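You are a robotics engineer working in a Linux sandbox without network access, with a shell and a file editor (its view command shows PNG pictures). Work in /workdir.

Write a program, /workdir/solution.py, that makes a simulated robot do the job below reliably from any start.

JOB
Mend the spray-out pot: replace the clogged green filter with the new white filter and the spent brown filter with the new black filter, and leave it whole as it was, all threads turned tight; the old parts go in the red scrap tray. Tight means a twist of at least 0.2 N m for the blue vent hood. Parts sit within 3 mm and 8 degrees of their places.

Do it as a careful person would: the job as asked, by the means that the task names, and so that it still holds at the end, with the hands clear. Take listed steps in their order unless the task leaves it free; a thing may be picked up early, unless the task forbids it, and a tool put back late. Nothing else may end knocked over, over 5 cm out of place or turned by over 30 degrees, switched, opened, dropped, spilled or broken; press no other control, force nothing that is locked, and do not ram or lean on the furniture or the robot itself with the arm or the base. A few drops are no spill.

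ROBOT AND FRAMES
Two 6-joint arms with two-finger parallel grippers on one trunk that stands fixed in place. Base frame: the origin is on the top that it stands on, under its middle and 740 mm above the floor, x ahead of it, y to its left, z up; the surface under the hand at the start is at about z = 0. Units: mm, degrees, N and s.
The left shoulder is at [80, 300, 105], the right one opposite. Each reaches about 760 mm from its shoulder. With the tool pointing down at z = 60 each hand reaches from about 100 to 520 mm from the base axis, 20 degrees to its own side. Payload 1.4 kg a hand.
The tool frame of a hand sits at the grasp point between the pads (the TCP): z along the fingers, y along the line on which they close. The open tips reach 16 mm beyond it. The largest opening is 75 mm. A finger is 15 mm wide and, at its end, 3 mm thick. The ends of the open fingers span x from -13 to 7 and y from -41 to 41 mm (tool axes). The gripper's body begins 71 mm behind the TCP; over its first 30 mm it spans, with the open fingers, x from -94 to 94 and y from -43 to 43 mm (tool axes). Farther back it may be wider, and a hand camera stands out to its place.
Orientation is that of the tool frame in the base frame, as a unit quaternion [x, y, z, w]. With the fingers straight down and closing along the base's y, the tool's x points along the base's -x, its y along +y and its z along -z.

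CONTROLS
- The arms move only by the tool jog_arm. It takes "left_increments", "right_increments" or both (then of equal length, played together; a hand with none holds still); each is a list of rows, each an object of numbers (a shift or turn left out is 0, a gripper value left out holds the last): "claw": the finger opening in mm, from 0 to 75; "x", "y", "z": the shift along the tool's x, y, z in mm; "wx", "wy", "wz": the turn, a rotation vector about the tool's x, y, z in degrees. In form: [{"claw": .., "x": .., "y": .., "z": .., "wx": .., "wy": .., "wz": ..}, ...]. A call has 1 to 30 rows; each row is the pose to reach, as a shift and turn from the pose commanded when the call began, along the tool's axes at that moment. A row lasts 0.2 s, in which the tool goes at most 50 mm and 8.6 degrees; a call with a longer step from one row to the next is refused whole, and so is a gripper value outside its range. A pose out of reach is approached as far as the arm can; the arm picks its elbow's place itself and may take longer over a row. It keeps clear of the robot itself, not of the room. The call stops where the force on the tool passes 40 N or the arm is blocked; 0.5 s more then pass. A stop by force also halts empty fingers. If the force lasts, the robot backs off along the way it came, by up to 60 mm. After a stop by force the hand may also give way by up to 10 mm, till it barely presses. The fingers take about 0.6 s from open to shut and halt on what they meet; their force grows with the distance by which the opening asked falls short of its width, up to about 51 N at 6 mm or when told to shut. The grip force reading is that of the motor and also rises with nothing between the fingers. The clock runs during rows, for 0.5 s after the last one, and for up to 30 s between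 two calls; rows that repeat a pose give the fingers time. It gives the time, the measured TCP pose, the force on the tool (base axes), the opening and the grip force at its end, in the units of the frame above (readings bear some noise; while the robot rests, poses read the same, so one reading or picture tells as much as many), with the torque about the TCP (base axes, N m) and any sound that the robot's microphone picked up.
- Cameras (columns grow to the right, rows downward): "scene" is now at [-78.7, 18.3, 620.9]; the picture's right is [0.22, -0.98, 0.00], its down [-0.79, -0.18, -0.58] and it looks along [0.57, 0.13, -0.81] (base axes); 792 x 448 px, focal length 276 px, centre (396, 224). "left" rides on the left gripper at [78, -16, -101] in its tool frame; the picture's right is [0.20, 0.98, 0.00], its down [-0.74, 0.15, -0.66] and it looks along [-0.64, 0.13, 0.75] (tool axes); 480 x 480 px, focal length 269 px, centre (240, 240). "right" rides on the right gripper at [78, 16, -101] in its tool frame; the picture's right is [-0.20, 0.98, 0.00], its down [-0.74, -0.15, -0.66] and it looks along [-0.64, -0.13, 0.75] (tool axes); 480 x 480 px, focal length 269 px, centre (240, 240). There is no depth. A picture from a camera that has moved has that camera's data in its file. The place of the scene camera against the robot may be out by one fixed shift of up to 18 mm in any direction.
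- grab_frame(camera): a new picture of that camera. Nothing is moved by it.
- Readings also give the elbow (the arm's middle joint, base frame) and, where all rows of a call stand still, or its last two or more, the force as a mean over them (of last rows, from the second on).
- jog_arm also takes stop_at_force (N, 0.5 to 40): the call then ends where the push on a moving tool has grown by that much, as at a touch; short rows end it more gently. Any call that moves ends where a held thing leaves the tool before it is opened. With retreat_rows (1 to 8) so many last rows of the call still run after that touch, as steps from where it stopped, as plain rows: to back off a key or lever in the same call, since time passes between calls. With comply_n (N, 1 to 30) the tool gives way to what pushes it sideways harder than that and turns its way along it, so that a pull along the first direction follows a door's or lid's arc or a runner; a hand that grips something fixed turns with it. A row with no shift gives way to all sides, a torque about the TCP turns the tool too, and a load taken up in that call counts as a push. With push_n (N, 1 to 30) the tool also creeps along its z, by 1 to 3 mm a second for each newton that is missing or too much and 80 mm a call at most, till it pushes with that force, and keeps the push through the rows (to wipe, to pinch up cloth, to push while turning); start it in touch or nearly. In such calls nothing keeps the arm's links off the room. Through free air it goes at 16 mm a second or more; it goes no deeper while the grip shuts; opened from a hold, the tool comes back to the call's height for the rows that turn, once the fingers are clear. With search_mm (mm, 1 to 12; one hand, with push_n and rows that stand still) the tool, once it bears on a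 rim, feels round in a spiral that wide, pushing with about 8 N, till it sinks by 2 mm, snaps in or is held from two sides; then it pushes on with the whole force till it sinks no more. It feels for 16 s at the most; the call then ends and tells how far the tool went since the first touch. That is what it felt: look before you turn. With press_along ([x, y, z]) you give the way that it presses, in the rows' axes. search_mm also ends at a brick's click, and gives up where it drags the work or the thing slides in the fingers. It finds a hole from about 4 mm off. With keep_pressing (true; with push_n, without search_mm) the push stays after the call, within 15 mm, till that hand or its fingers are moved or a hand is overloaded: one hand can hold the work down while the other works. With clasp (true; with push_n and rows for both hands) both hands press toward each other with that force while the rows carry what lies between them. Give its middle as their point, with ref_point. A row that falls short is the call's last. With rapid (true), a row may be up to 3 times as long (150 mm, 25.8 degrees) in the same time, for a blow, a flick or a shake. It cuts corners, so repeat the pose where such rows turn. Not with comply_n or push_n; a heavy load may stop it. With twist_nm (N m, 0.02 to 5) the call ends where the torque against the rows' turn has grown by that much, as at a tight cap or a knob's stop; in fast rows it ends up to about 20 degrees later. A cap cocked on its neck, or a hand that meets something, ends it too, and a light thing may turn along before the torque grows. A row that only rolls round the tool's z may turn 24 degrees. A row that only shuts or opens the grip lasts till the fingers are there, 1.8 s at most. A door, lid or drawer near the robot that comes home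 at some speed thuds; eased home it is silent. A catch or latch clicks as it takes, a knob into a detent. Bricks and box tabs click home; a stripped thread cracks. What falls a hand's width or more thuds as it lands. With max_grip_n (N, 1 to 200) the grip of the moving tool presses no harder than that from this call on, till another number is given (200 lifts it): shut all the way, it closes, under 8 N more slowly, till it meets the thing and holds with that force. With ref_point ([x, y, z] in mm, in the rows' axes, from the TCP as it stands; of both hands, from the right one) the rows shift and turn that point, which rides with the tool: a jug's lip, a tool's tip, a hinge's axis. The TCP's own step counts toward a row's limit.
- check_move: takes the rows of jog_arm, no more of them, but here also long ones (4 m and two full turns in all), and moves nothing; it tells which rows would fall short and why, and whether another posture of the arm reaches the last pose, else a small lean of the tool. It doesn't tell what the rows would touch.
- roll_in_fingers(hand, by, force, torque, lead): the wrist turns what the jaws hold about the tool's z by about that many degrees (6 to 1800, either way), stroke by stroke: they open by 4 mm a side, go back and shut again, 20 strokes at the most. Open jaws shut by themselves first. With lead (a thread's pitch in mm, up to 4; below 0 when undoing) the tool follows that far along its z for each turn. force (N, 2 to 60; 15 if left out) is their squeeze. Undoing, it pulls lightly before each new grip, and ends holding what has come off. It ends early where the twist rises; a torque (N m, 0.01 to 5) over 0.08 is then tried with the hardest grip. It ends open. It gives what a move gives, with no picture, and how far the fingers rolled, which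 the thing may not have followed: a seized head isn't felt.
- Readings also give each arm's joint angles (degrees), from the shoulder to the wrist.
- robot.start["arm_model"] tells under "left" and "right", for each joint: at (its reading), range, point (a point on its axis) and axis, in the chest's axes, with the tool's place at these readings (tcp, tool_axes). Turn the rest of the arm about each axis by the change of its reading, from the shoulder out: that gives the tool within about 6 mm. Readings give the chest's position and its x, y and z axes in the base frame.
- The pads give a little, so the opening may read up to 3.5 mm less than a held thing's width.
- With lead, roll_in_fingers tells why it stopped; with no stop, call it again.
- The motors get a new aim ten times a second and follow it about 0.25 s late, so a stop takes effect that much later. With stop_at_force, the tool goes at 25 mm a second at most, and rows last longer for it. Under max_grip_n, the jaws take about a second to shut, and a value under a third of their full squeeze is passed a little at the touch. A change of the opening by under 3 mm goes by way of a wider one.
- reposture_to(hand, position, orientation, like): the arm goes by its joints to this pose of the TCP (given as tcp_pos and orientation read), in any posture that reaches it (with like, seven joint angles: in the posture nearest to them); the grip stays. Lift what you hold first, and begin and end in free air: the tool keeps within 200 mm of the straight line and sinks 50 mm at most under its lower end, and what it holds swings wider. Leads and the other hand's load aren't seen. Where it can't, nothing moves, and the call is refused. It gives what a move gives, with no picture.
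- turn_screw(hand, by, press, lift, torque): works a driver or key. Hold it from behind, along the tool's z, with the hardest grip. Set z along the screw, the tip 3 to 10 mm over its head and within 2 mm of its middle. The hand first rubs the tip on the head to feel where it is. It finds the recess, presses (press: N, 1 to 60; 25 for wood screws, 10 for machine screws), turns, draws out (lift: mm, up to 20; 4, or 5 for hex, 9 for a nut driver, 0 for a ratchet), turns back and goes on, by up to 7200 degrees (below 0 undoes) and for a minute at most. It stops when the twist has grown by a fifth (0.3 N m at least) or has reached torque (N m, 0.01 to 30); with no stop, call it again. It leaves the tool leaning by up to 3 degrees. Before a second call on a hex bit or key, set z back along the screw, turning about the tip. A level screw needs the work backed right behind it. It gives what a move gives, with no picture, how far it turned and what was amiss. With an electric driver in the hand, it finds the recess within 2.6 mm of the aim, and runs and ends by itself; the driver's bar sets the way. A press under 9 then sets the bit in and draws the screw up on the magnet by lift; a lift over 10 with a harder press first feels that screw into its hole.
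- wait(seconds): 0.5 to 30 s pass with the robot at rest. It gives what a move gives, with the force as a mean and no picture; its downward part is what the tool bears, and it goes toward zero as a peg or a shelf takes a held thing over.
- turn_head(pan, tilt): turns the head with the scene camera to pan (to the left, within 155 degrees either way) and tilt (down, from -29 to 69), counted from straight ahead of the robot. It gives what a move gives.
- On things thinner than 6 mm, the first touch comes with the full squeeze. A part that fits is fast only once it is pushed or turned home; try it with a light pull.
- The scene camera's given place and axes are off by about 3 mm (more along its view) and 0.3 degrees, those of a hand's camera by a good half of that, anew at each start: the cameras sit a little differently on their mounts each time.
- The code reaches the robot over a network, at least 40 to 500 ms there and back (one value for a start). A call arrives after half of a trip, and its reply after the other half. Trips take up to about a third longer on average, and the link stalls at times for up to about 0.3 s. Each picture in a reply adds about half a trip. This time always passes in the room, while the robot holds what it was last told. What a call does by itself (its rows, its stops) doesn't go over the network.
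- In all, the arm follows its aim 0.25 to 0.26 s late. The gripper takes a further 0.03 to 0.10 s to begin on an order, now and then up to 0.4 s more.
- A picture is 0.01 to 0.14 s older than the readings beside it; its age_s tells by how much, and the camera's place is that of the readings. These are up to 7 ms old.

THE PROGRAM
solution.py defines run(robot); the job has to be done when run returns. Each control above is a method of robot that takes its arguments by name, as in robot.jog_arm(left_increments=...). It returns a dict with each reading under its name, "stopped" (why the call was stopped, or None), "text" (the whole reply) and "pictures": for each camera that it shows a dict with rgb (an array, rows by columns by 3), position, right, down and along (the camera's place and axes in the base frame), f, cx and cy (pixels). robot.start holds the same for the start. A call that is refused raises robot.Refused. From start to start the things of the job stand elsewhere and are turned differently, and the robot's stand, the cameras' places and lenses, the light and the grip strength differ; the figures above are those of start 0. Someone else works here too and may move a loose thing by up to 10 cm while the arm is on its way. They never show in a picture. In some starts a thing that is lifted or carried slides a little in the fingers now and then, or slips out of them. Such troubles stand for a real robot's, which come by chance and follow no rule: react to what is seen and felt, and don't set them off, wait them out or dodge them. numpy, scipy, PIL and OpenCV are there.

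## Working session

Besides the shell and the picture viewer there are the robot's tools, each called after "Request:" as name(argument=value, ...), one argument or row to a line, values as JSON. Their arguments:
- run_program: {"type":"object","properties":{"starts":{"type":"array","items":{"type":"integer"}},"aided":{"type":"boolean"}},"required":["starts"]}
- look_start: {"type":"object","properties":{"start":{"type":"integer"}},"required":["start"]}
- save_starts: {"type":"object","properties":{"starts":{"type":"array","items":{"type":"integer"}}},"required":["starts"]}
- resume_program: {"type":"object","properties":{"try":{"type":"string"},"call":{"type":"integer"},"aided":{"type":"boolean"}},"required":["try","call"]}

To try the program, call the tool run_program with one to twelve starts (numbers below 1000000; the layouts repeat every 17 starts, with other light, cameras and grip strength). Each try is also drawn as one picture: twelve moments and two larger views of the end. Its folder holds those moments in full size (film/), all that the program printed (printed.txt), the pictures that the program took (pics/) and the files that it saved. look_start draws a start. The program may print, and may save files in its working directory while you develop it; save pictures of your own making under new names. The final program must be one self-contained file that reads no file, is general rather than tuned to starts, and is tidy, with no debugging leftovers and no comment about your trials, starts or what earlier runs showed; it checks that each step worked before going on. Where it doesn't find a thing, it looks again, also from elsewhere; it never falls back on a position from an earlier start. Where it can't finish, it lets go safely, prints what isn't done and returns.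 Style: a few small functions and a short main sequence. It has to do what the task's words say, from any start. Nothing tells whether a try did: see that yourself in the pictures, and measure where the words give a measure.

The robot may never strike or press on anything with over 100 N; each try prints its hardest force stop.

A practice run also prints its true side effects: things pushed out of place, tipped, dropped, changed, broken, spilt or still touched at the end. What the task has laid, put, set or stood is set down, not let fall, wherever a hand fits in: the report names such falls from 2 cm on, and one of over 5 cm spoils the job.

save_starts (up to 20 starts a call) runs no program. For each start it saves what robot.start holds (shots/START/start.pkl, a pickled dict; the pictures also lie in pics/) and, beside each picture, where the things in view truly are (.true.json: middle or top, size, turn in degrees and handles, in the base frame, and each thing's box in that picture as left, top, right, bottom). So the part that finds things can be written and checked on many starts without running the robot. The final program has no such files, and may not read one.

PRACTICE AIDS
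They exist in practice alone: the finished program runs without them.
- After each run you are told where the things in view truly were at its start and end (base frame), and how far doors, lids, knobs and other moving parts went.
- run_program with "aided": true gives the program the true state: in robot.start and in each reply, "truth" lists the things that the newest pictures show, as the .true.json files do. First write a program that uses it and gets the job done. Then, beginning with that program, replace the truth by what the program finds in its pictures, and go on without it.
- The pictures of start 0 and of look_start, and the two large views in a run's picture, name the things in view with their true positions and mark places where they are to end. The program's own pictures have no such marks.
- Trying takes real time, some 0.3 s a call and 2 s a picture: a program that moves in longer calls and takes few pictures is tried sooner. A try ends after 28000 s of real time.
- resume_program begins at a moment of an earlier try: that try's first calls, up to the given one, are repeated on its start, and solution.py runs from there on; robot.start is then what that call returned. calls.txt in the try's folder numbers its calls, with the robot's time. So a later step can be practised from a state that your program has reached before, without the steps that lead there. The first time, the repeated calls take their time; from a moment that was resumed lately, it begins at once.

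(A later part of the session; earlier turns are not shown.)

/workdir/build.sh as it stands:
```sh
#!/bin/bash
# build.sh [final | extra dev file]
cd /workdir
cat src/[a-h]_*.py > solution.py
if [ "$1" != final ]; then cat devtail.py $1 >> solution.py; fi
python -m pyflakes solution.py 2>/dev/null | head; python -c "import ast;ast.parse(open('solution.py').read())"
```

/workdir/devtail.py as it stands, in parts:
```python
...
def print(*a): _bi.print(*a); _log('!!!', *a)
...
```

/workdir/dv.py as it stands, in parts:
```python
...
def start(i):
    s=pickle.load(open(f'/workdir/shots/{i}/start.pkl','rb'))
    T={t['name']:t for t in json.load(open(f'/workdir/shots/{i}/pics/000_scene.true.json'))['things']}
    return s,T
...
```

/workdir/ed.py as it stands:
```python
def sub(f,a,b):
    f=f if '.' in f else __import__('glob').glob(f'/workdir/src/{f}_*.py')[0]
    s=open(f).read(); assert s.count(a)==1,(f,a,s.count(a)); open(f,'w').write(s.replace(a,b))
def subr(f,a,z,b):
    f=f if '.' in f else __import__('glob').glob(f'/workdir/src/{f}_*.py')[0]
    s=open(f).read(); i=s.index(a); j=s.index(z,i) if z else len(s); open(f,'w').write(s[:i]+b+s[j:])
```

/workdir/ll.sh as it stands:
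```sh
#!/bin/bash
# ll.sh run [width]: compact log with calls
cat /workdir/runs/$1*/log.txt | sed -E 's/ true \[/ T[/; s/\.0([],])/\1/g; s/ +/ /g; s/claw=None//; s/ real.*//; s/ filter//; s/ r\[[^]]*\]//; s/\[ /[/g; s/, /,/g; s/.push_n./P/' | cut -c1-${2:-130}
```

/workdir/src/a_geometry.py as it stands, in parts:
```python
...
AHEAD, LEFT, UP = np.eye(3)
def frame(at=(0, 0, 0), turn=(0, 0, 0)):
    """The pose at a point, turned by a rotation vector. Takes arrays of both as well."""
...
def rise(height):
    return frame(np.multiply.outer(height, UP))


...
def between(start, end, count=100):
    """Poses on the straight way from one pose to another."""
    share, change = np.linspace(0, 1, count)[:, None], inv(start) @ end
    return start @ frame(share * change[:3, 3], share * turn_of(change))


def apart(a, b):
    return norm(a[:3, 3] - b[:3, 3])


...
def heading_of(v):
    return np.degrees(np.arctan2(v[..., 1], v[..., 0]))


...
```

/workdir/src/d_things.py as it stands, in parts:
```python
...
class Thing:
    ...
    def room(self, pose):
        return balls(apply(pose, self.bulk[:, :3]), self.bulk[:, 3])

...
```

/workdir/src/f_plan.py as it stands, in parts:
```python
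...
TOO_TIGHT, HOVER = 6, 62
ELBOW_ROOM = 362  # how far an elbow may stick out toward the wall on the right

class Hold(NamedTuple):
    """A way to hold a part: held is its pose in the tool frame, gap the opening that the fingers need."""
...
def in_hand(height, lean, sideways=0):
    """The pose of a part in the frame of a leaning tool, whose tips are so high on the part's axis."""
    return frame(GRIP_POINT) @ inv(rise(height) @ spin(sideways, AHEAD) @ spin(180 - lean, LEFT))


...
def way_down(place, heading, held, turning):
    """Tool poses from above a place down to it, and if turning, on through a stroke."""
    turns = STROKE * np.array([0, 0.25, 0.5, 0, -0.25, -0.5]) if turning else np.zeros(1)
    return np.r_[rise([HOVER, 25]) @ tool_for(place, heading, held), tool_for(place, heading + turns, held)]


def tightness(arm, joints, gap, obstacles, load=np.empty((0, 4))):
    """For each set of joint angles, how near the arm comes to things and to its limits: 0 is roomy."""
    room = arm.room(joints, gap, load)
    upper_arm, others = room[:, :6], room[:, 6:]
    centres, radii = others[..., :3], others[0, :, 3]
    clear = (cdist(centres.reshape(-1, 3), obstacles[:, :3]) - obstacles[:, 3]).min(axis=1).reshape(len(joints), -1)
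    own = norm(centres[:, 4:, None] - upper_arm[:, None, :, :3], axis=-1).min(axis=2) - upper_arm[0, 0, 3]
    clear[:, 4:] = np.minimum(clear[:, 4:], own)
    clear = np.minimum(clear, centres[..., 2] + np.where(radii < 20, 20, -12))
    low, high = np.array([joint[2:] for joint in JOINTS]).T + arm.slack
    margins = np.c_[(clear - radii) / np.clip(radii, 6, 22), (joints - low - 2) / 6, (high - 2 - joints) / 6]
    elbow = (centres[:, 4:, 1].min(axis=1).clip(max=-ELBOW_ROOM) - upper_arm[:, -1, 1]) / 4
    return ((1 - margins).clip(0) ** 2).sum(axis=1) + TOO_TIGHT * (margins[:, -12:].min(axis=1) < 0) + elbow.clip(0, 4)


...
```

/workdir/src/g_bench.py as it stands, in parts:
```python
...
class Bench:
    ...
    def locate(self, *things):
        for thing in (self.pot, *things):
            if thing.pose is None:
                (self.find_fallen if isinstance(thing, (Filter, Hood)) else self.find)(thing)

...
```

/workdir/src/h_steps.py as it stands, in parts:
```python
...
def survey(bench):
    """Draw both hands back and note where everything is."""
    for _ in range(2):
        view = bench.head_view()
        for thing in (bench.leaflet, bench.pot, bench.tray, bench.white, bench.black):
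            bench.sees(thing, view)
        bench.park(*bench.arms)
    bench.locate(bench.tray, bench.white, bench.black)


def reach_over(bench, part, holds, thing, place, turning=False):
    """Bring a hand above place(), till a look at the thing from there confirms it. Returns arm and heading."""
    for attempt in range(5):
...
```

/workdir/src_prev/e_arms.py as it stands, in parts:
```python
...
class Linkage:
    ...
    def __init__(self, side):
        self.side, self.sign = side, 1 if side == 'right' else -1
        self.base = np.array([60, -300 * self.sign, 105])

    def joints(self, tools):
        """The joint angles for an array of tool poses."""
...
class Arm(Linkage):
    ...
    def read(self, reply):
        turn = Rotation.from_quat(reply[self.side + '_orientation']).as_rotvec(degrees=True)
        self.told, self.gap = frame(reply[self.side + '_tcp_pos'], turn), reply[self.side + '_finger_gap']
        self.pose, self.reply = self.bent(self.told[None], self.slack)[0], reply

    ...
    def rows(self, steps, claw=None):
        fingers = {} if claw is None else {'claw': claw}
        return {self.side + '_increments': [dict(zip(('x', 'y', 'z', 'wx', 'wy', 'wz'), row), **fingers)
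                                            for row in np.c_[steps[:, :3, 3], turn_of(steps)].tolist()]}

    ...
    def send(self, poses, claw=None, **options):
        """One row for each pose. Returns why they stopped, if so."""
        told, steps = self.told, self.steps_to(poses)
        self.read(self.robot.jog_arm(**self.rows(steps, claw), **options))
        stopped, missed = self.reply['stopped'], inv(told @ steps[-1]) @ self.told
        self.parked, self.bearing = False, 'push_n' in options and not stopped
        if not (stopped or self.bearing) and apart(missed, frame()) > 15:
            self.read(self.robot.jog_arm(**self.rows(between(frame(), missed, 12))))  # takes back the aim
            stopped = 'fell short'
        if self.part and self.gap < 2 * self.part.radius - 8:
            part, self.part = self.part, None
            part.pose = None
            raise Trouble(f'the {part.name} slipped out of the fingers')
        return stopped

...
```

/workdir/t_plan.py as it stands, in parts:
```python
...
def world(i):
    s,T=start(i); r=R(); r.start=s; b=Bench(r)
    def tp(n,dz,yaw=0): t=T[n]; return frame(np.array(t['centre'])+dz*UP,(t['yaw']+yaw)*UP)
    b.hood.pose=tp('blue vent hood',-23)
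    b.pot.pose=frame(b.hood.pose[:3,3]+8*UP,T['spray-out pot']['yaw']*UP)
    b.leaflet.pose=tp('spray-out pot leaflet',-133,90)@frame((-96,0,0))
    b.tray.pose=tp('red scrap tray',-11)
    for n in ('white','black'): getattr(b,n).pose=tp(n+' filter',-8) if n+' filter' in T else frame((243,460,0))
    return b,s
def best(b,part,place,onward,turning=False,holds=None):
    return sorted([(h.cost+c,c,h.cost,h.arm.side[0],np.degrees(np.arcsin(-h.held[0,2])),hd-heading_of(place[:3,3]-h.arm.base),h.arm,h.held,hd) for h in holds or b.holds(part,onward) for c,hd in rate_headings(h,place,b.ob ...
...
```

```bash
cd /workdir && export OMP_NUM_THREADS=1 OPENBLAS_NUM_THREADS=1; python t_plan.py > o1.txt 2>&1 &
cd /workdir; sleep 8; python - <<'E'
from ed import *
sub('f',"ELBOW_ROOM = 362  # how far an elbow may stick out toward the wall on the right","ELBOW_ROOM = 362  # how far an elbow may stick out to the side, where a wall or a shelf may be")
sub('f',"    elbow = (centres[:, 4:, 1].min(axis=1).clip(max=-ELBOW_ROOM) - upper_arm[:, -1, 1]) / 4\n",
"    elbow = (abs(upper_arm[:, -1, 1]) - abs(centres[:, 4:, 1]).max(axis=1).clip(ELBOW_ROOM)) / 4\n")
E
export OMP_NUM_THREADS=1 OPENBLAS_NUM_THREADS=1; python t_plan.py > o2.txt 2>&1; wait; cut -c1-160 o1.txt; echo; diff <(sed 's/ [0-9]*s$//' o1.txt) <(sed 's/ [0-9]*s$//' o2.txt) | grep '^>'
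```

```text
 0 | hood 0.2+0.0 r 20 0 spot [140. -80.] | green 0.2+0.1 r 20 0 | white 0.1+0.4 l 20 0 | black 0.1+0.4 l 20 0 2s
 1 | hood 0.4+0.0 r 20 0 spot [180. -80.] | green 0.5+0.1 r 20 15 | white 0.2+0.5 l 20 0 | black 0.2+0.5 l 20 0 3s
 2 | hood 0.3+0.0 l 20 15 spot [280.  40.] | green 0.0+0.5 l 20 15 | white 0.2+0.0 l 20 0 | black 0.2+0.1 l 24 -45 2s
 3 | hood 0.1+0.0 r 20 0 spot [120. 100.] | green 0.1+0.3 r 20 0 | white 0.1+0.3 l 20 0 | black 0.2+0.3 l 20 0 2s
 4 | hood 0.3+0.0 r 20 0 spot [100. 100.] | green 0.3+0.2 r 20 0 | white 0.2+0.4 r 24 -15 | black 0.1+0.7 l 24 15 3s
 5 | hood 0.3+0.0 r 20 0 spot [ 220. -120.] | green 0.3+0.1 r 20 0 | white 0.2+0.3 r 20 0 | black 0.2+1.3 l 32 0 3s
 6 | hood 0.0+0.0 r 20 0 spot [100.  80.] | green 0.0+0.1 r 20 0 | white 0.6+0.0 r 20 -30 | black 0.6+0.1 r 16 30 2s
 7 | hood 0.2+0.0 r 20 0 spot [120. -80.] | green 0.2+0.2 r 16 0 | white 0.1+0.3 l 20 15 | black 0.2+0.3 l 20 0 2s
 8 | hood 0.2+0.0 r 20 0 spot [120. -80.] | green 0.2+0.2 r 20 0 | white 0.4+0.4 l 20 0 | black 0.1+0.4 l 20 30 2s
 9 | hood 0.2+0.0 r 20 0 spot [ 100. -120.] | green 0.2+0.1 r 20 0 | white 0.2+0.2 l 20 0 | black 0.1+0.2 l 20 45 2s
10 | hood 0.3+0.0 r 20 0 spot [140. -80.] | green 0.3+0.1 r 20 0 | white 0.2+0.5 l 20 45 | black 0.7+0.9 l 32 -75 3s
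11 | hood 0.1+0.0 r 20 0 spot [100.  80.] | green 0.1+0.1 r 20 0 | white 0.2+0.3 l 20 0 | black 0.5+0.3 l 16 60 2s
12 | hood 0.1+0.0 r 20 0 spot [340.  20.] | green 0.1+0.2 r 20 15 | white 0.1+0.6 l 20 0 | black 0.5+0.1 r 20 0 2s
13 | hood 0.1+0.0 r 20 0 spot [ 100. -120.] | green 0.2+0.2 r 20 15 | white 0.3+0.4 l 16 30 | black 0.3+4.5 l -16 45 2s
14 | hood 0.4+0.0 l 20 0 spot [140.  60.] | green 0.5+0.3 r 20 15 | white 0.3+0.4 l 20 0 | black 0.1+0.4 l 20 0 3s
15 | hood 0.1+0.0 r 20 0 spot [100. 100.] | green 0.1+0.1 r 20 0 | white 0.3+0.8 l 32 -15 | black 0.2+0.4 l 20 0 2s
16 | hood 0.1+0.0 r 20 0 spot [120. -80.] | green 0.1+0.3 r 20 0 | white 0.4+0.1 r 20 0 | black 1.5+3.2 l 12 60 2s

>  2 | hood 2.3+0.4 r 32 30 spot [ 260. -220.] | green 0.6+0.2 r 24 0 | white 0.2+3.0 l 20 0 | black 0.1+3.0 l 16 30
>  8 | hood 0.2+0.0 r 20 0 spot [120. -80.] | green 0.2+0.2 r 20 0 | white 0.4+0.4 l 20 0 | black 0.2+0.4 l 20 45
> 10 | hood 0.3+0.0 r 20 0 spot [140. -80.] | green 0.3+0.1 r 20 0 | white 0.3+0.5 l 20 -60 | black 0.7+0.9 l 32 -75
> 11 | hood 0.1+0.0 r 20 0 spot [100.  80.] | green 0.1+0.1 r 20 0 | white 0.2+0.3 l 20 0 | black 0.9+0.3 l 24 -60
> 15 | hood 0.1+0.0 r 20 0 spot [100. 100.] | green 0.1+0.1 r 20 0 | white 0.3+0.8 l 32 -30 | black 0.2+0.4 l 20 0
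> 16 | hood 0.1+0.0 r 20 0 spot [120. -80.] | green 0.1+0.3 r 20 0 | white 0.4+0.1 r 20 0 | black 2.6+4.0 l 0 45
```

```bash
cd /workdir && export OMP_NUM_THREADS=1 OPENBLAS_NUM_THREADS=1; cat > t_tmp.py <<'E'
from t_plan import *
import json
np.set_printoptions(precision=0,suppress=True,linewidth=200)
for i in range(17):
    s,T=start(i)
    print(i,{n.split()[-1]:(np.array(t['centre'][:2]),t['yaw']) for n,t in T.items() if n in ('red bead','brass key peg','spray-out pot leaflet','spray-out pot')})
b,s=world(2); a=b.arms[0]
for lean in (12,20,28):
  for rel in (-15,0,15):
    hd=heading_of(b.hood.pose[:3,3]-a.base)+rel
    j=a.joints(way_down(b.hood.pose,hd,in_hand(28,lean),True)); e=a.room(j)[:,5]
    print(lean,rel,e[:,0],e[:,1])
E
python t_tmp.py
```

```text
0 {'pot': (array([298.,   1.]), -112.0), 'bead': (array([ 318., -458.]), -89.0), 'leaflet': (array([545., -26.]), -86.0)}
1 {'pot': (array([317.,  22.]), -51.0), 'bead': (array([ 318., -458.]), -89.0), 'leaflet': (array([548.,  23.]), -90.0)}
2 {'pot': (array([146., 151.]), -165.0), 'bead': (array([ 268., -308.]), -89.0), 'leaflet': (array([476.,  53.]), -100.0)}
3 {'pot': (array([192., -27.]), -117.0), 'bead': (array([ 318., -458.]), -89.0), 'leaflet': (array([ 540., -119.]), -88.0)}
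4 {'pot': (array([338., -11.]), -93.0), 'leaflet': (array([582., -57.]), -89.0)}
5 {'pot': (array([368., -50.]), -86.0), 'bead': (array([ 318., -458.]), -89.0), 'leaflet': (array([574.,  14.]), -88.0)}
6 {'pot': (array([202., -85.]), -80.0), 'leaflet': (array([521., -38.]), -86.0)}
7 {'pot': (array([241.,  29.]), -87.0), 'leaflet': (array([562.,  36.]), -92.0)}
8 {'pot': (array([253., -16.]), -72.0), 'bead': (array([ 318., -458.]), -89.0), 'leaflet': (array([ 543., -111.]), -102.0)}
9 {'pot': (array([180.,  24.]), -52.0), 'bead': (array([ 318., -458.]), -89.0), 'leaflet': (array([556., -18.]), -92.0)}
10 {'pot': (array([323.,  -2.]), -97.0), 'bead': (array([ 318., -458.]), -89.0), 'leaflet': (array([530., -30.]), -93.0)}
11 {'pot': (array([190., -16.]), -143.0), 'leaflet': (array([ 498., -149.]), -95.0)}
12 {'pot': (array([204., -68.]), -55.0), 'leaflet': (array([509., -86.]), -94.0)}
13 {'pot': (array([201., -30.]), -37.0), 'bead': (array([ 318., -458.]), -89.0), 'leaflet': (array([508.,  93.]), -80.0)}
14 {'pot': (array([312.,  43.]), -53.0), 'bead': (array([ 318., -408.]), -89.0), 'leaflet': (array([559.,  71.]), -90.0)}
15 {'pot': (array([212., -39.]), -109.0), 'bead': (array([ 318., -458.]), -89.0), 'leaflet': (array([527., -48.]), -90.0)}
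16 {'pot': (array([248., -90.]), -68.0), 'bead': (array([ 619., -382.]), -44.0), 'leaflet': (array([439.,  78.]), -39.0)}
12 -15 [38. 35. 34. 32. 31. 34. 35. 37.] [372. 382. 387. 386. 385. 387. 386. 384.]
12 0 [37. 34. 33. 32. 31. 33. 34. 36.] [372. 382. 387. 386. 384. 387. 386. 385.]
12 15 [37. 33. 32. 31. 31. 32. 33. 35.] [372. 382. 386. 384. 382. 386. 387. 386.]
20 -15 [25. 21. 20. 25. 32. 20. 18. 20.] [399. 410. 415. 418. 414. 415. 406. 393.]
20 0 [28. 25. 23. 29. 36. 23. 18. 18.] [402. 413. 418. 416. 408. 418. 413. 402.]
20 15 [32. 29. 27. 34. 40. 27. 21. 18.] [401. 412. 418. 411. 399. 418. 417. 410.]
28 -15 [ 9.  4.  1. 21. 41.  1. -6.  2.] [423. 434. 440. 449. 441. 440. 419. 392.]
28 0 [19. 15. 14. 35. 50. 14. -3. -5.] [430. 442. 448. 446. 427. 448. 434. 410.]
28 15 [32. 29. 28. 46. 55. 28.  7. -5.] [430. 442. 448. 435. 409. 448. 445. 427.]
```

```bash
cd /workdir; python - <<'E'
from ed import *
sub('f',"ELBOW_ROOM = 362  # how far an elbow may stick out to the side, where a wall or a shelf may be",
"ELBOW_ROOM = {'left': 92, 'right': 62}  # past the arm's base, toward the shelf and the wall at the table's ends")
sub('f',"    elbow = (abs(upper_arm[:, -1, 1]) - abs(centres[:, 4:, 1]).max(axis=1).clip(ELBOW_ROOM)) / 4\n",
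"    out = (room[..., :3] - arm.base) @ arm.outward\n    elbow = (out[:, 5] - out[:, 10:].max(axis=1).clip(ELBOW_ROOM[arm.side])) / 4\n")
sub('e',"        self.base = np.array([60, -300 * self.sign, 105])\n","        self.base, self.outward = np.array([60, -300 * self.sign, 105]), -self.sign * LEFT\n")
sub('h',"""    bench.locate(bench.tray, bench.white, bench.black)
""","""    bench.locate(bench.tray, bench.white, bench.black)
    if bench.leaflet.pose is not None:  # it stands along the back of the table
        for arm in bench.arms:
            arm.outward = -arm.sign * bench.leaflet.pose[:3, 1]
""")
sub('t_plan.py',"    return b,s\n","    for arm in b.arms: arm.outward=-arm.sign*b.leaflet.pose[:3,1]\n    return b,s\n")
E
export OMP_NUM_THREADS=1 OPENBLAS_NUM_THREADS=1; python t_plan.py > o2.txt 2>&1; diff <(sed 's/ [0-9]*s$//' o1.txt) <(sed 's/ [0-9]*s$//' o2.txt) | grep '^>'
cat > t_tmp.py <<'E'
from t_plan import *
np.set_printoptions(precision=1,suppress=True,linewidth=200)
b,s=world(16)
b.pot.parts=[b.white]; b.white.pose=b.pot.pose; b.hood.pose=frame((230,-278,0))
for pose in (frame((124,207,5),(-9.3,13.5,0)),frame((128,168,5),(-9.3,13.5,0)),frame((160,190,0)),frame((150,175,5),(-9.3,13.5,0))):
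    b.black.pose=pose
    ch=best(b,b.black,pose,b.pot.pose@rise(16))
    print(pose[:3,3],len(ch))
    for c in ch[:8]:
        a,h,hd=c[6:]; j=a.joints(way_down(pose,hd,h,False)); e=a.room(j)[:,5]
        print('%.1f %.1f %.1f %s %.0f %.0f'%c[:6], j[-1], (e[:,:2]@[-.72,.69]).max())
pose=b.black.pose=frame((124,207,5),(-9.3,13.5,0))
hooks = [Hold(arm, in_hand(16, lean, sideways), 0) for arm, lean, sideways in product(b.arms, (-15, 0, 15), (-45, -30, -15, 15, 30, 45))]
for c in best(b,b.black,pose,None,holds=hooks)[:25]:
        a,h,hd=c[6:]; j=a.joints(way_down(pose,hd,h,False)); e=a.room(j)[:,5]
        print('%.1f %.1f %.1f %s %.0f %.0f'%c[:6], 'side %.0f'%np.degrees(np.arcsin(h[1,2])), j[-1], (e[:,:2]@[-.72,.69]).max())
E
python t_tmp.py
```

```text
>  2 | hood 1.5+0.0 l 16 -15 spot [280.  20.] | green 0.6+0.2 r 24 0 | white 0.2+0.4 l 16 0 | black 0.1+0.7 l 16 30
> 16 | hood 0.1+0.0 r 20 0 spot [ 100. -120.] | green 0.1+0.3 r 20 0 | white 0.4+0.1 r 20 0 | black 2.8+4.0 l 0 45
[124. 207.   5.] 1
10.0 5.5 4.5 l -24 -15 [-51.7   5.4 132.3  66.2   7.5  23.7] 149.2240678171699
[128. 168.   5.] 89
2.5 1.3 1.2 l 32 105 [ -63.1  -20.9  143.5   63.6  -14.6 -105.6] 246.0814624079742
2.6 1.4 1.1 l 28 105 [ -58.5  -22.4  144.4   62.3  -11.2 -100.6] 253.51268006182664
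2.7 1.9 0.7 r 36 15 [ 74.5  35.5  83.5  38.1 -22.1 -13. ] -168.27968741585696
2.7 1.2 1.4 l 36 90 [-69.1 -26.8 146.9  60.2 -19.8 -97.1] 262.09578668950866
2.8 1.3 1.4 l 36 105 [ -67.6  -18.9  142.6   65.2  -17.8 -110.6] 236.83572045666486
3.2 2.5 0.7 r 36 0 [ 76.7  34.   85.1  36.4 -12.4   1.5] -165.26215977230623
3.8 3.4 0.4 r 32 15 [ 75.   39.1  76.5  45.5 -21.  -14.1] -160.56060907251148
4.0 0.5 3.5 l 6 -60 [-51.3 -22.8 145.1  56.9  22.   71. ] 257.71807794850764
[160. 190.   0.] 87
1.6 0.4 1.2 l 32 75 [-69.9 -23.4 148.2  59.7 -31.7 -98.5] 254.05134102736113
2.2 0.7 1.4 l 36 75 [ -74.6  -20.8  147.9   61.4  -35.1 -104.6] 243.16263851195353
2.5 1.3 1.1 l 28 75 [-65.  -25.3 148.3  58.2 -28.  -92.6] 262.8165774970359
2.5 1.3 1.1 l 28 90 [ -64.3  -19.4  145.1   62.9  -26.7 -108.6] 242.97411023447773
2.7 1.6 1.2 l 32 90 [ -68.6  -16.6  144.3   64.7  -29.7 -114.2] 231.51004791343394
3.6 3.2 0.4 r 32 30 [ 74.9  36.1  83.7  32.7 -17.  -29.4] -166.26872995567325
3.7 3.0 0.7 r 36 30 [ 74.   33.5  89.4  26.1 -19.4 -29. ] -173.13246081205864
4.0 2.5 1.4 l 36 60 [-75.2 -30.1 152.5  55.8 -36.  -86.9] 270.4368178679732
[150. 175.   5.] 49
2.5 1.0 1.4 l 36 90 [-59.9 -22.4 144.5  60.2 -19.5 -96. ] 252.8511108161462
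2.9 1.8 1.2 l 32 90 [-55.2 -23.2 144.8  59.1 -15.6 -90.9] 257.69442124320216
3.6 2.2 1.4 l 36 105 [ -58.6  -14.7  140.    65.7  -17.7 -109.6] 224.92615423217603
4.0 2.9 1.1 l 28 90 [-50.4 -23.5 144.9  58.1 -11.6 -86. ] 259.954427423133
4.2 3.1 1.2 l 32 105 [ -54.5  -16.6  141.    64.1  -14.6 -105.1] 232.86319898808713
4.7 1.3 3.5 l 6 -75 [-44.  -19.7 143.2  59.4  22.   85.5] 246.83407662557215
4.9 0.9 4.0 l 0 -75 [-50.7 -19.7 142.8  58.3  16.3  78.8] 245.53935046152765
4.9 0.4 4.5 l -16 -75 [-66.6 -14.  140.4  57.7   1.8  63.3] 220.40576366277023
0.2 0.2 0.0 l 0 15 side 45 [-74.7  -2.6 136.4  66.5 -21.7 -36.5] 179.2678992528108
0.4 0.4 0.0 l -11 0 side 45 [-75.2   3.8 133.6  67.9 -20.4 -28.2] 157.40945458301402
0.5 0.5 0.0 l 11 30 side 45 [-76.7  -6.4 138.4  66.7 -25.  -48.1] 192.11693294954344
0.5 0.5 0.0 l 13 45 side 30 [-60.2 -13.6 139.8  64.6 -14.7 -45.8] 220.77442009335576
0.9 0.9 0.0 l 0 30 side 45 [-66.8   4.4 131.9  70.2 -18.1 -42.4] 152.95010489814473
1.1 1.1 0.0 l -14 -45 side -15 [-51.1  -1.2 133.7  70.4  13.3  57.1] 173.58794719555885
1.1 1.1 0.0 l -14 90 side -15 [  6.8  -8.6 149.8  61.1  27.3 -22.4] 200.14514735772966
1.2 1.2 0.0 l -14 -60 side -15 [-57.4  -5.6 135.8  70.   10.3  64.9] 190.76739781558354
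1.2 1.2 0.0 l 13 30 side 30 [-65.7 -20.9 143.3  61.6 -16.4 -36.6] 244.28672705348808
1.2 1.2 0.0 l -14 -75 side -15 [-63.5 -11.  138.6  69.6   7.3  72.7] 210.1950274478395
1.3 1.3 0.0 l -14 -90 side -15 [-69.3 -17.3 141.9  69.3   4.3  80.7] 230.5142833829795
1.3 1.3 0.0 l 0 15 side 30 [-62.9 -12.8 139.7  62.3 -11.6 -22.3] 217.2651222755769
1.4 1.4 0.0 l -14 -105 side -15 [-74.8 -24.7 145.6  69.3   1.2  89.2] 250.38947736308324
1.7 1.7 0.0 l 0 30 side 30 [-56.7  -6.6 136.4  65.   -9.5 -30.4] 194.74922141306186
1.8 1.8 0.0 r 11 -90 side 45 [ 78.5  27.6 101.   18.5   3.1  94.1] -174.47943657357865
1.9 1.9 0.0 l 14 60 side 15 [-44.4 -22.  143.5  62.6  -5.  -46.4] 254.1936571504317
1.9 1.9 0.0 r 11 75 side -45 [ 82.4  27.2 101.1  14.8 -13.5 -71.5] -167.44063113541168
2.0 2.0 0.0 l -13 0 side 30 [-64.8  -2.9 135.3  64.9 -10.5 -12.8] 180.3927737645027
2.0 2.0 0.0 l -14 75 side -15 [  0.7  -2.7 145.7  61.8  27.4 -12.3] 186.38292048838088
2.0 2.0 0.0 r 0 90 side -45 [ 84.4  27.5 100.4  17.2  -8.5 -80.8] -162.63108855140484
2.1 2.1 0.0 l 0 75 side -15 [ -2.1 -23.9 151.6  59.9  23.7 -22.2] 243.49066988536867
2.1 2.1 0.0 r -11 105 side -45 [ 86.5  26.5 104.2  13.2  -2.8 -89.5] -161.2605513466228
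2.2 2.2 0.0 l -14 -30 side -15 [-44.8   2.3 132.3  70.5  16.   49.3] 159.8306903275611
2.5 2.5 0.0 l -14 105 side -15 [ 12.6 -16.2 153.8  61.7  26.8 -33. ] 212.11363938718395
2.5 2.5 0.0 l 13 60 side 30 [-54.5  -7.5 136.7  67.8 -12.4 -54.3] 198.2450239148873
```

```bash
cd /workdir; python - <<'E'
from ed import *
sub('e',"""        stopped, missed = self.reply['stopped'], inv(told @ steps[-1]) @ self.told
        self.parked, self.bearing = False, 'push_n' in options and not stopped
        if not (stopped or self.bearing) and apart(missed, frame()) > 15:
            self.read(self.robot.jog_arm(**self.rows(between(frame(), missed, 12))))  # takes back the aim
            stopped = 'fell short'
""","""        stopped, goal = self.reply['stopped'], told @ steps[-1]
        self.parked, self.bearing = False, 'push_n' in options and not stopped
        if self.bearing:
            goal[2, 3] = self.told[2, 3]
        if not stopped and apart(goal, self.told) > 15:  # take back the aim, or the arm would keep straining
            self.read(self.robot.jog_arm(**self.rows(between(frame(), inv(goal) @ self.told, 12))))
            stopped = 'fell short'
""")
E
./build.sh; python -c "print([(s, s%17) for s in (424,441,458,376,393)])"
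```

```text
[(424, 16), (441, 16), (458, 16), (376, 2), (393, 2)]
```

Request:
run_program(
  starts=[424,441,458,376,393],
)

```text
start 424: the program ran to its end; ended at 707 s after 396 calls; force stops 2, the hardest at 40 N; side effects: none; picture: runs/030_start424/film.png
truly, at the start (base frame, mm): spray-out pot middle [248.0, -90.0, 71.0], turned -68.0 degrees; white filter middle [168.0, 70.0, 17.0], turned 128.0 degrees; black filter middle [127.0, 208.0, 13.0], turned -162.0 degrees; blue vent hood middle [262.0, -125.0, 121.0], turned -68.0 degrees; scrap tray top [413.0, -321.0, 4.0], turned -81.0 degrees; red scrap tray middle [413.0, -321.0, 11.0], turned -81.0 degrees; red bead middle [619.0, -382.0, 7.0], turned -44.0 degrees; spray-out pot leaflet middle [441.0, 77.0, 133.0], turned -39.0 degrees; filter board middle [103.0, 110.0, 7.0], turned -48.0 degrees
truly, at the end (base frame, mm): spray-out pot middle [242.0, -102.0, 71.0], turned -69.0 degrees; white filter middle [256.0, -136.0, 114.0], turned 110.0 degrees; black filter middle [256.0, -137.0, 130.0], turned -112.0 degrees; blue vent hood middle [256.0, -136.0, 121.0], turned 59.0 degrees; clogged green filter middle [407.0, -284.0, 12.0], turned -154.0 degrees; spent brown filter middle [419.0, -358.0, 12.0], turned -150.0 degrees; scrap tray top [413.0, -321.0, 4.0], turned -81.0 degrees; red scrap tray middle [413.0, -321.0, 11.0], turned -81.0 degrees; brass key peg middle [124.0, -396.0, 11.0], turned -44.0 degrees; spray-out pot leaflet middle [441.0, 77.0, 133.0], turned -39.0 degrees; filter board middle [98.0, 93.0, 7.0], turned -47.0 degrees; red bead middle [619.0, -382.0, 7.0], turned -44.0 degrees
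there is no room for a hand with the black filter
there is no room for a hand with the black filter
the black filter is not where it was
the black filter is not where it was
the black filter is not where it was
The pot is mended.

start 441: the program ran to its end; ended at 425 s after 222 calls; force stops 0; side effects: pot carbon is still touched; picture: runs/030_start441/film.png
truly, at the start (base frame, mm): spray-out pot middle [248.0, -90.0, 71.0], turned -68.0 degrees; white filter middle [168.0, 70.0, 17.0], turned 128.0 degrees; black filter middle [127.0, 208.0, 13.0], turned -162.0 degrees; blue vent hood middle [262.0, -125.0, 121.0], turned -68.0 degrees; scrap tray top [413.0, -321.0, 4.0], turned -81.0 degrees; red scrap tray middle [413.0, -321.0, 11.0], turned -81.0 degrees; red bead middle [619.0, -382.0, 7.0], turned -44.0 degrees; spray-out pot leaflet middle [441.0, 77.0, 133.0], turned -39.0 degrees; filter board middle [103.0, 110.0, 7.0], turned -48.0 degrees
truly, at the end (base frame, mm): spray-out pot middle [249.0, -91.0, 71.0], turned -66.0 degrees; white filter middle [264.0, -125.0, 114.0], turned 112.0 degrees; black filter middle [135.0, 188.0, 69.0], turned -161.0 degrees; blue vent hood middle [113.0, -124.0, 23.0], turned 64.0 degrees; clogged green filter middle [408.0, -285.0, 12.0], turned -153.0 degrees; spent brown filter middle [421.0, -354.0, 12.0], turned -148.0 degrees; scrap tray top [413.0, -321.0, 4.0], turned -81.0 degrees; filter board middle [98.0, 92.0, 7.0], turned -48.0 degrees; red scrap tray middle [413.0, -321.0, 11.0], turned -81.0 degrees; spray-out pot leaflet middle [454.0, 85.0, 133.0], turned -43.0 degrees; red bead middle [619.0, -382.0, 7.0], turned -44.0 degrees
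there is no room for a hand with the black filter
there is no room for a hand with the black filter
there is no room for a hand with the black filter
there is no room for a hand with the black filter
there is no room for a hand with the black filter
there is no room for a hand with the black filter
there is no room for a hand with the black filter
there is no room for a hand with the black filter
there is no room for a hand with the black filter
there is no room for a hand with the black filter
there is no room for a hand with the black filter
there is no room for a hand with the black filter
Not done: fit the black filter, screw the hood on tight

start 458: the program ran to its end; ended at 451 s after 250 calls; force stops 0; side effects: pot carbon is still touched; picture: runs/030_start458/film.png
truly, at the start (base frame, mm): spray-out pot middle [248.0, -90.0, 71.0], turned -68.0 degrees; white filter middle [168.0, 70.0, 17.0], turned 128.0 degrees; black filter middle [127.0, 208.0, 13.0], turned -162.0 degrees; blue vent hood middle [262.0, -125.0, 121.0], turned -68.0 degrees; scrap tray top [413.0, -321.0, 4.0], turned -81.0 degrees; red scrap tray middle [413.0, -321.0, 11.0], turned -81.0 degrees; red bead middle [619.0, -382.0, 7.0], turned -44.0 degrees; spray-out pot leaflet middle [438.0, 77.0, 133.0], turned -39.0 degrees; filter board middle [103.0, 110.0, 7.0], turned -48.0 degrees
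truly, at the end (base frame, mm): spray-out pot middle [248.0, -90.0, 71.0], turned -67.0 degrees; white filter middle [263.0, -125.0, 114.0], turned 97.0 degrees; black filter middle [124.0, 182.0, 73.0], turned -165.0 degrees; blue vent hood middle [113.0, -143.0, 23.0], turned 47.0 degrees; clogged green filter middle [407.0, -285.0, 12.0], turned -155.0 degrees; spent brown filter middle [420.0, -357.0, 12.0], turned -151.0 degrees; scrap tray top [413.0, -321.0, 4.0], turned -81.0 degrees; filter board middle [100.0, 92.0, 7.0], turned -48.0 degrees; red scrap tray middle [413.0, -321.0, 11.0], turned -81.0 degrees; spray-out pot leaflet middle [446.0, 69.0, 133.0], turned -39.0 degrees; red bead middle [619.0, -382.0, 7.0], turned -44.0 degrees
there is no room for a hand with the black filter
there is no room for a hand with the black filter
there is no room for a hand with the black filter
there is no room for a hand with the black filter
there is no room for a hand with the black filter
there is no room for a hand with the black filter
there is no room for a hand with the black filter
there is no room for a hand with the black filter
there is no room for a hand with the black filter
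there is no room for a hand with the black filter
there is no room for a hand with the black filter
there is no room for a hand with the black filter
Not done: fit the black filter, screw the hood on tight

start 376: the program ran to its end; ended at 734 s after 312 calls; force stops 0; side effects: none; picture: runs/030_start376/film.png
truly, at the start (base frame, mm): spray-out pot middle [146.0, 151.0, 71.0], turned -165.0 degrees; white filter middle [372.0, 370.0, 8.0], turned 135.0 degrees; black filter middle [259.0, 294.0, 17.0], turned 165.0 degrees; blue vent hood middle [110.0, 141.0, 121.0], turned -165.0 degrees; scrap tray top [169.0, -66.0, 4.0], turned -58.0 degrees; red bead middle [268.0, -308.0, 7.0], turned -89.0 degrees; filter board middle [204.0, 353.0, 7.0], turned -87.0 degrees; spray-out pot leaflet middle [476.0, 54.0, 133.0], turned -100.0 degrees; red scrap tray middle [169.0, -66.0, 11.0], turned -58.0 degrees
truly, at the end (base frame, mm): spray-out pot middle [146.0, 151.0, 71.0], turned -165.0 degrees; blue vent hood middle [110.0, 141.0, 121.0], turned -27.0 degrees; clogged green filter middle [149.0, -34.0, 12.0], turned -100.0 degrees; spent brown filter middle [186.0, -93.0, 12.0], turned -161.0 degrees; scrap tray top [169.0, -66.0, 4.0], turned -58.0 degrees; red bead middle [268.0, -308.0, 7.0], turned -89.0 degrees; filter board middle [204.0, 353.0, 7.0], turned -87.0 degrees; red scrap tray middle [169.0, -66.0, 11.0], turned -58.0 degrees; spray-out pot leaflet middle [476.0, 54.0, 133.0], turned -100.0 degrees
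The pot is mended.

start 393: the program ran to its end; ended at 575 s after 314 calls; force stops 0; side effects: none; picture: runs/030_start393/film.png
truly, at the start (base frame, mm): spray-out pot middle [146.0, 151.0, 71.0], turned -165.0 degrees; white filter middle [372.0, 370.0, 8.0], turned 135.0 degrees; black filter middle [259.0, 294.0, 17.0], turned 165.0 degrees; blue vent hood middle [110.0, 141.0, 121.0], turned -165.0 degrees; scrap tray top [169.0, -66.0, 4.0], turned -58.0 degrees; red bead middle [268.0, -308.0, 7.0], turned -89.0 degrees; filter board middle [204.0, 353.0, 7.0], turned -87.0 degrees; spray-out pot leaflet middle [476.0, 54.0, 133.0], turned -100.0 degrees; red scrap tray middle [169.0, -66.0, 11.0], turned -58.0 degrees
truly, at the end (base frame, mm): spray-out pot middle [147.0, 149.0, 71.0], turned -167.0 degrees; blue vent hood middle [111.0, 141.0, 121.0], turned -12.0 degrees; clogged green filter middle [151.0, -32.0, 12.0], turned -125.0 degrees; spent brown filter middle [187.0, -95.0, 12.0], turned -180.0 degrees; scrap tray top [169.0, -66.0, 4.0], turned -58.0 degrees; red bead middle [268.0, -308.0, 7.0], turned -89.0 degrees; filter board middle [204.0, 353.0, 7.0], turned -87.0 degrees; red scrap tray middle [169.0, -66.0, 11.0], turned -58.0 degrees; spray-out pot leaflet middle [476.0, 54.0, 133.0], turned -100.0 degrees
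The pot is mended.
```

```bash
cd /workdir; for r in 030_start441 030_start458; do ./ll.sh $r 150 | awk '/bring \[.black/{f=1} f' | grep -v "check " | head -48; echo; done
```

```text
== bring ['black','pot'] #168
== pick_up ['black'] #168
== draw_out ['black'] #168
 #169 t340 r n8  p[270.3 -299.6 209.5] e[0.3 0.4 -0.5] F[1.3,0.6,2.1] T[0,-0.02,0.01] g54.6 
 #170 t342 l n2 claw=0 p[270.2 300.7 209.4] e[1.1 -0.2 0.4] F[1.4,-0.5,1.8] T[-0.03,-0.06,0.03] g0.0 
 #172 t345 l n9  p[129.2 208.9 94.3] e[-2.2 -1.1 1.8] F[0.4,1.5,1.1] T[-0.01,0.07,-0.01] g0.0 
 approach left lean 15 side 30 heading -7 rel 45 to [129.4 211.7 2.6]
 v43 #173 black m=0.75 [122.1 208.6 4. ] t[-8.9 13.3] h-1 tones [-141. 1. 6.] rim -55
 #175 t350 l n4  p[128.4 207.7 51.8] e[2.6 1. 0.1] F[-0.9,-0.3,0.6] T[0.04,-0.05,0.06] g0.0 
 v44 #176 black m=0.77 [122.7 208. 5.3] t[-9. 13.8] h-1 tones [-156. 1. 6.] rim -66
 #177 t352 l n2  p[127.4 206.3 35.5] e[0.1 -0.3 -0.3] F[-1.7,-0.5,2.4] T[0.07,-0.04,0.01] g0.0 
 #178 t354 l n7  {P: 3} p[126.3 207.7 31.5] e[-1.1 1.4 -4. ] F[-0.8,0.8,0.9] T[0.05,-0.01,0] g0.0 
 #180 t360 l n15  {P: 3} p[121.5 186.2 28.4] e[-4.8 23.5 -3.1] F[1.6,-5.6,14.4] T[-0.02,-0.12,0.01] g0.0 fell short
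 STOP fell short None
 #181 t363 l n9  p[124.7 181.1 86. ] e[3.2 -5.1 -7.7] F[-0.2,1.9,-1.3] T[-0.04,-0.03,-0.03] g0.0 
 #182 t364 l n1  p[124.3 180.9 93.8] e[-0.4 -0.2 0.1] F[1.2,-0.6,-1.4] T[-0.01,-0.05,-0.01] g0.0 
 #183 t371 l n27  p[269.3 299.8 211. ] e[-0.7 -0.2 1. ] F[-0.1,-0.3,1.6] T[-0.03,-0.02,-0.01] g0.0 
 #184 t372 r n2 claw=64 p[269.8 -300.5 209.6] e[-0.5 -0.9 0.1] F[0.7,0.9,1.4] T[-0.01,-0.03,0.08] g63.6 
 #186 t377 r n20  p[131.5 160. 86.1] e[3.6 0.5 0.4] F[-1.8,-5.3,-1.2] T[-0.05,-0.02,-0.03] g63.6 
 approach right lean 36 side 0 heading 97 rel 15 to [122.7 163. 5.3]
 v45 #187 black m=0.78 [112.5 188.3 6.8] t[-9.3 10.5] h-1 tones [-113. -0. 7.] rim -33
 #188 t384 r n19  p[276.2 -297.5 207.8] e[6.2 2.5 -2.2] F[1.5,-0.1,1] T[-0.02,-0.02,0.05] g63.6 
 #189 t386 l n2 claw=64 p[268.4 300.2 210. ] e[-0.9 0.4 -1. ] F[-0.9,0.3,-0.9] T[-0.01,-0.08,0] g63.8 
 #191 t391 l n18  p[120.3 187.6 87.9] e[1.6 2.3 1. ] F[-1.5,0.9,0.8] T[0.05,0.01,0.02] g63.8 
 approach left lean -24 side 0 heading -65 rel 0 to [112.5 188.3 6.8]
 v46 #192 black m=0.49 [125. 182.6 4.6] t[-13.8 -2.5] h2 tones [-85. 0. 4.] rim 2
 #198 t400 l n15  p[128.2 180.5 84.3] e[-0.6 -1.8 -1.3] F[1.3,-1.9,-0.3] T[0.01,-0.04,0.01] g63.8 
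 approach left lean -24 side 0 heading -46 rel 15 to [125. 182.6 4.6]
 v47 #199 black m=0.52 [122.6 184.2 3.6] t[-9.3 12.5] h-0 tones [-80. -1. 7.] rim 5
 #201 t405 l n4  p[127.8 183.8 43.9] e[-3.3 1.5 2.9] F[-3,-1.3,3.9] T[-0.13,-0.48,-0.21] g63.6 
 v48 #202 black m=0.48 [122.5 185. 4.6] t[-9.4 13.4] h-0 tones [-53. -3. 10.] rim 17
 #203 t406 l n2  p[129.8 183.3 25.5] e[-1.5 0.1 3.7] F[3,-4.5,13] T[0.12,-0.42,-0.24] g63.6 
 v49 #204 black m=0.53 [125.5 187.4 3.8] t[-5.1 0.9] h1 tones [-59. -3. 10.] rim 18
 #205 t408 l n3  p[126.5 182. 23.7] e[-3.9 -2.3 1.3] F[4.9,-2.7,17.8] T[-0.56,0.33,0.26] g63.8 
 v50 #206 black m=0.60 [123.5 186.2 3.7] t[-9.4 11.6] h-0 tones [-47. -3. 10.] rim 24
 #207 t410 l n2  p[129.8 183.8 23.6] e[-1.9 -0.5 2.3] F[-0.1,-6.6,16] T[0.1,-0.73,-0.3] g63.1 
 v51 #208 black m=0.50 [126.6 188.3 3.6] t[-4.6 -1.2] h1 tones [-60. -3. 10.] rim 23
 #209 t412 l n2 claw=0 {'max_grip_n': 15} p[132.1 188.1 22. ] e[2.3 4.3 -1.6] F[2.1,-2.6,9.6] T[-0.12,0.01,0.03] g43.1 
 held black at [-0. 0. -0.] lean 24.0 side -0.0
 #210 t415 l n8  p[137. 185.6 72.5] e[4.9 -2.5 -10.5] F[0.4,1.5,-0.6] T[-0.03,-0.03,-0.03] g43.1 
== put_down ['pot'] #210
!!! there is no room for a hand with the black
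== free_hands [] #210
 #211 t416 l n2  p[137.6 185.4 83.3] e[0.6 -0.2 0.3] F[-0.4,-0.3,-2.4] T[-0.1,-0.02,0] g43.1 
== put_down ['free spot'] #212
!!! there is no room for a hand with the black
== free_hands [] #212
== put_down ['free spot'] #213

== bring ['black','pot'] #170
== pick_up ['black'] #170
 #171 t324 r n7  p[271.4 -298.5 210. ] e[1.4 1.5 0. ] F[1.7,0.3,1.7] T[-0.03,-0.03,0.04] g54.8 
 #172 t325 l n2 claw=64 p[270.8 298. 210.2] e[1. -0.2 -0.6] F[-1.2,-0.2,-1.3] T[0,-0.01,-0.01] g64.1 
 #179 t331 l n18  p[131.3 200.9 91.3] e[-1.3 2.1 2.6] F[1.4,-0.4,1.6] T[0.1,0.02,0.04] g64.1 
 approach left lean -24 side 0 heading -70 rel -15 to [127.3 202.2 8.3]
 v44 #180 black m=0.54 [125.7 201.9 4.8] t[-15.5 -4.2] h3 tones [-96. 2. 4.] rim 0
 #182 t341 l n27  p[132.5 209.9 81.7] e[1.8 1. -2.6] F[2.7,0.3,0.4] T[-0.04,-0.08,-0.02] g64.1 
 TEXT the left forearm leant on something,up to 4 N
 approach left lean -24 side 0 heading 19 rel 75 to [125.7 201.9 4.8]
 v45 #183 black m=0.60 [124.1 202. 5. ] t[-11.3 9.6] h0 tones [-85. -1. 8.] rim -6
== draw_out ['black'] #186
 #187 t346 l n2 claw=0 p[131.9 209.8 82.4] e[-0.6 -0.1 0.7] F[-0.2,0.5,-0.7] T[0,-0.01,-0.02] g0.0 
 #189 t350 l n15  p[125.7 201.5 95.9] e[0.1 -0. 0.9] F[0,-0.3,1.3] T[-0.02,0.01,0.02] g0.0 
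 approach left lean 15 side 30 heading -12 rel 45 to [124.1 202. 5. ]
 v46 #190 black m=0.72 [122.6 207.3 4.5] t[-8.9 13.3] h-1 tones [-188. 5. 1.] rim -89
 #192 t355 l n4  p[125.2 206.5 51.6] e[-0.6 0.8 -0.7] F[-0.3,-0.4,1.6] T[0.05,-0.01,0.03] g0.0 
 v47 #193 black m=0.77 [122.5 207.3 5.5] t[-9. 13.9] h-1 tones [-197. 5. 2.] rim -99
 #194 t356 l n2  p[126.6 207. 34.5] e[-0.2 0.9 -1.7] F[-1.9,2,-0.4] T[0.04,-0.04,0.02] g0.0 
 #195 t358 l n7  {P: 3} p[126.5 207. 29.4] e[-0.1 0. -5.1] F[-1,-0.2,3.1] T[0.04,-0.03,0] g0.0 
 #197 t365 l n16  {P: 3} p[123.3 186. 27.7] e[-3.2 24. -1.7] F[2.3,-5.9,17.4] T[-0.15,-0.19,-0.01] g0.0 fell short
 STOP fell short None
 #198 t368 l n9  p[123.1 182. 86.3] e[-0.2 -4. -8. ] F[0.3,0.9,-2.8] T[-0.04,-0.05,0.01] g0.0 
 #199 t369 l n2  p[123.2 181.9 94. ] e[0.1 -0.1 -0.3] F[0,0,-1.2] T[-0.04,-0.06,-0.03] g0.0 
 #200 t374 l n22  p[268.3 301.6 212.5] e[-1.7 1.6 2.5] F[-0.7,1.6,-1.7] T[-0.01,0.02,-0.03] g0.0 
 #201 t375 r n2 claw=64 p[269.8 -298.9 209.2] e[-1.6 -0.4 -0.8] F[1.7,-0.6,1.5] T[0.01,0.01,-0.03] g63.8 
 #203 t380 r n19  p[131.5 156.2 88.7] e[3.7 -2.6 2.7] F[-2.8,-5.6,-2.6] T[-0.05,0.01,-0.07] g63.8 
 approach right lean 36 side 0 heading 97 rel 15 to [122.5 162.3 5.5]
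 v48 #204 black m=0.78 [114.7 187.9 7. ] t[-9.3 10.8] h-0 tones [-130. 0. 6.] rim -54
 #205 t388 r n19  p[271.5 -295.8 208. ] e[1.5 4.2 -2. ] F[-1.6,0.3,-3.5] T[0,-0.07,0.05] g63.8 
 #206 t390 l n2 claw=64 p[268.9 301.5 212.8] e[0.6 -0.1 0.3] F[-0.2,0.1,-0.1] T[-0.02,-0.03,-0.02] g63.5 
 #209 t395 l n19  p[122.3 183.9 88.9] e[2.9 -0.4 1.3] F[-1.2,-0.6,0.2] T[0.06,-0.06,0.02] g63.5 
 approach left lean -24 side 0 heading -79 rel -15 to [114.7 187.9 7. ]
 v49 #210 black m=0.55 [124.7 180.7 3.9] t[-14.7 -1.4] h3 tones [-135. 4. -2.] rim -26
 #219 t408 l n29  p[129. 188.5 79. ] e[-1.1 0.1 -3.9] F[-0.2,-0.6,1.7] T[0.05,-0.05,-0.06] g63.5 
 approach left lean -24 side 0 heading 28 rel 90 to [124.7 180.7 3.9]
 v50 #220 black m=0.58 [122.9 181. 5.6] t[-10.2 10.5] h0 tones [-82. -2. 8.] rim -1
 #222 t414 l n12  p[271.2 298.9 209.1] e[1.2 -1.1 -0.9] F[-2,-0.8,-2.4] T[0.01,-0.02,0.04] g63.5 
 #224 t419 r n21  p[134.4 177.8 85.6] e[5.6 -0.6 -0.4] F[1.5,5.3,0.8] T[-0.1,0,-0.02] g63.8 
 approach right lean 36 side 0 heading 113 rel 30 to [122.9 181. 5.6]
 v51 #225 black m=0.78 [113.6 188.3 6.9] t[-8.9 10.4] h0 tones [-89. -1. 8.] rim -14
 #227 t427 r n21  p[270.5 -300.5 206.6] e[0.5 -0.5 -3.4] F[0.3,-0.3,1] T[0.02,0.03,0.03] g63.8 
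 #231 t433 l n18  p[118.2 187.8 88.1] e[-1.6 2.6 1.1] F[-1.5,0,0.5] T[0.02,-0.05,0.02] g63.5 
 approach left lean -24 side 0 heading -64 rel 0 to [113.6 188.3 6.9]
 v52 #232 black m=0.57 [120.9 181.4 4.8] t[-10.1 13.6] h-0 tones [-117. 2. 2.] rim -9
 #234 t437 l n4  p[129.2 179.2 42.9] e[1.1 0.6 0.3] F[-0.4,-0.8,1] T[0.09,-0.04,0.03] g63.5 
 v53 #235 black m=0.57 [124.8 182.8 4.6] t[-11.3 5.1] h1 tones [-54. -1. 8.] rim 23
 #236 t438 l n2  p[129.1 180.7 22.5] e[-0.2 0.3 -0.8] F[1.9,-3.9,3.4] T[0.05,-0.07,-0.06] g63.5 
```

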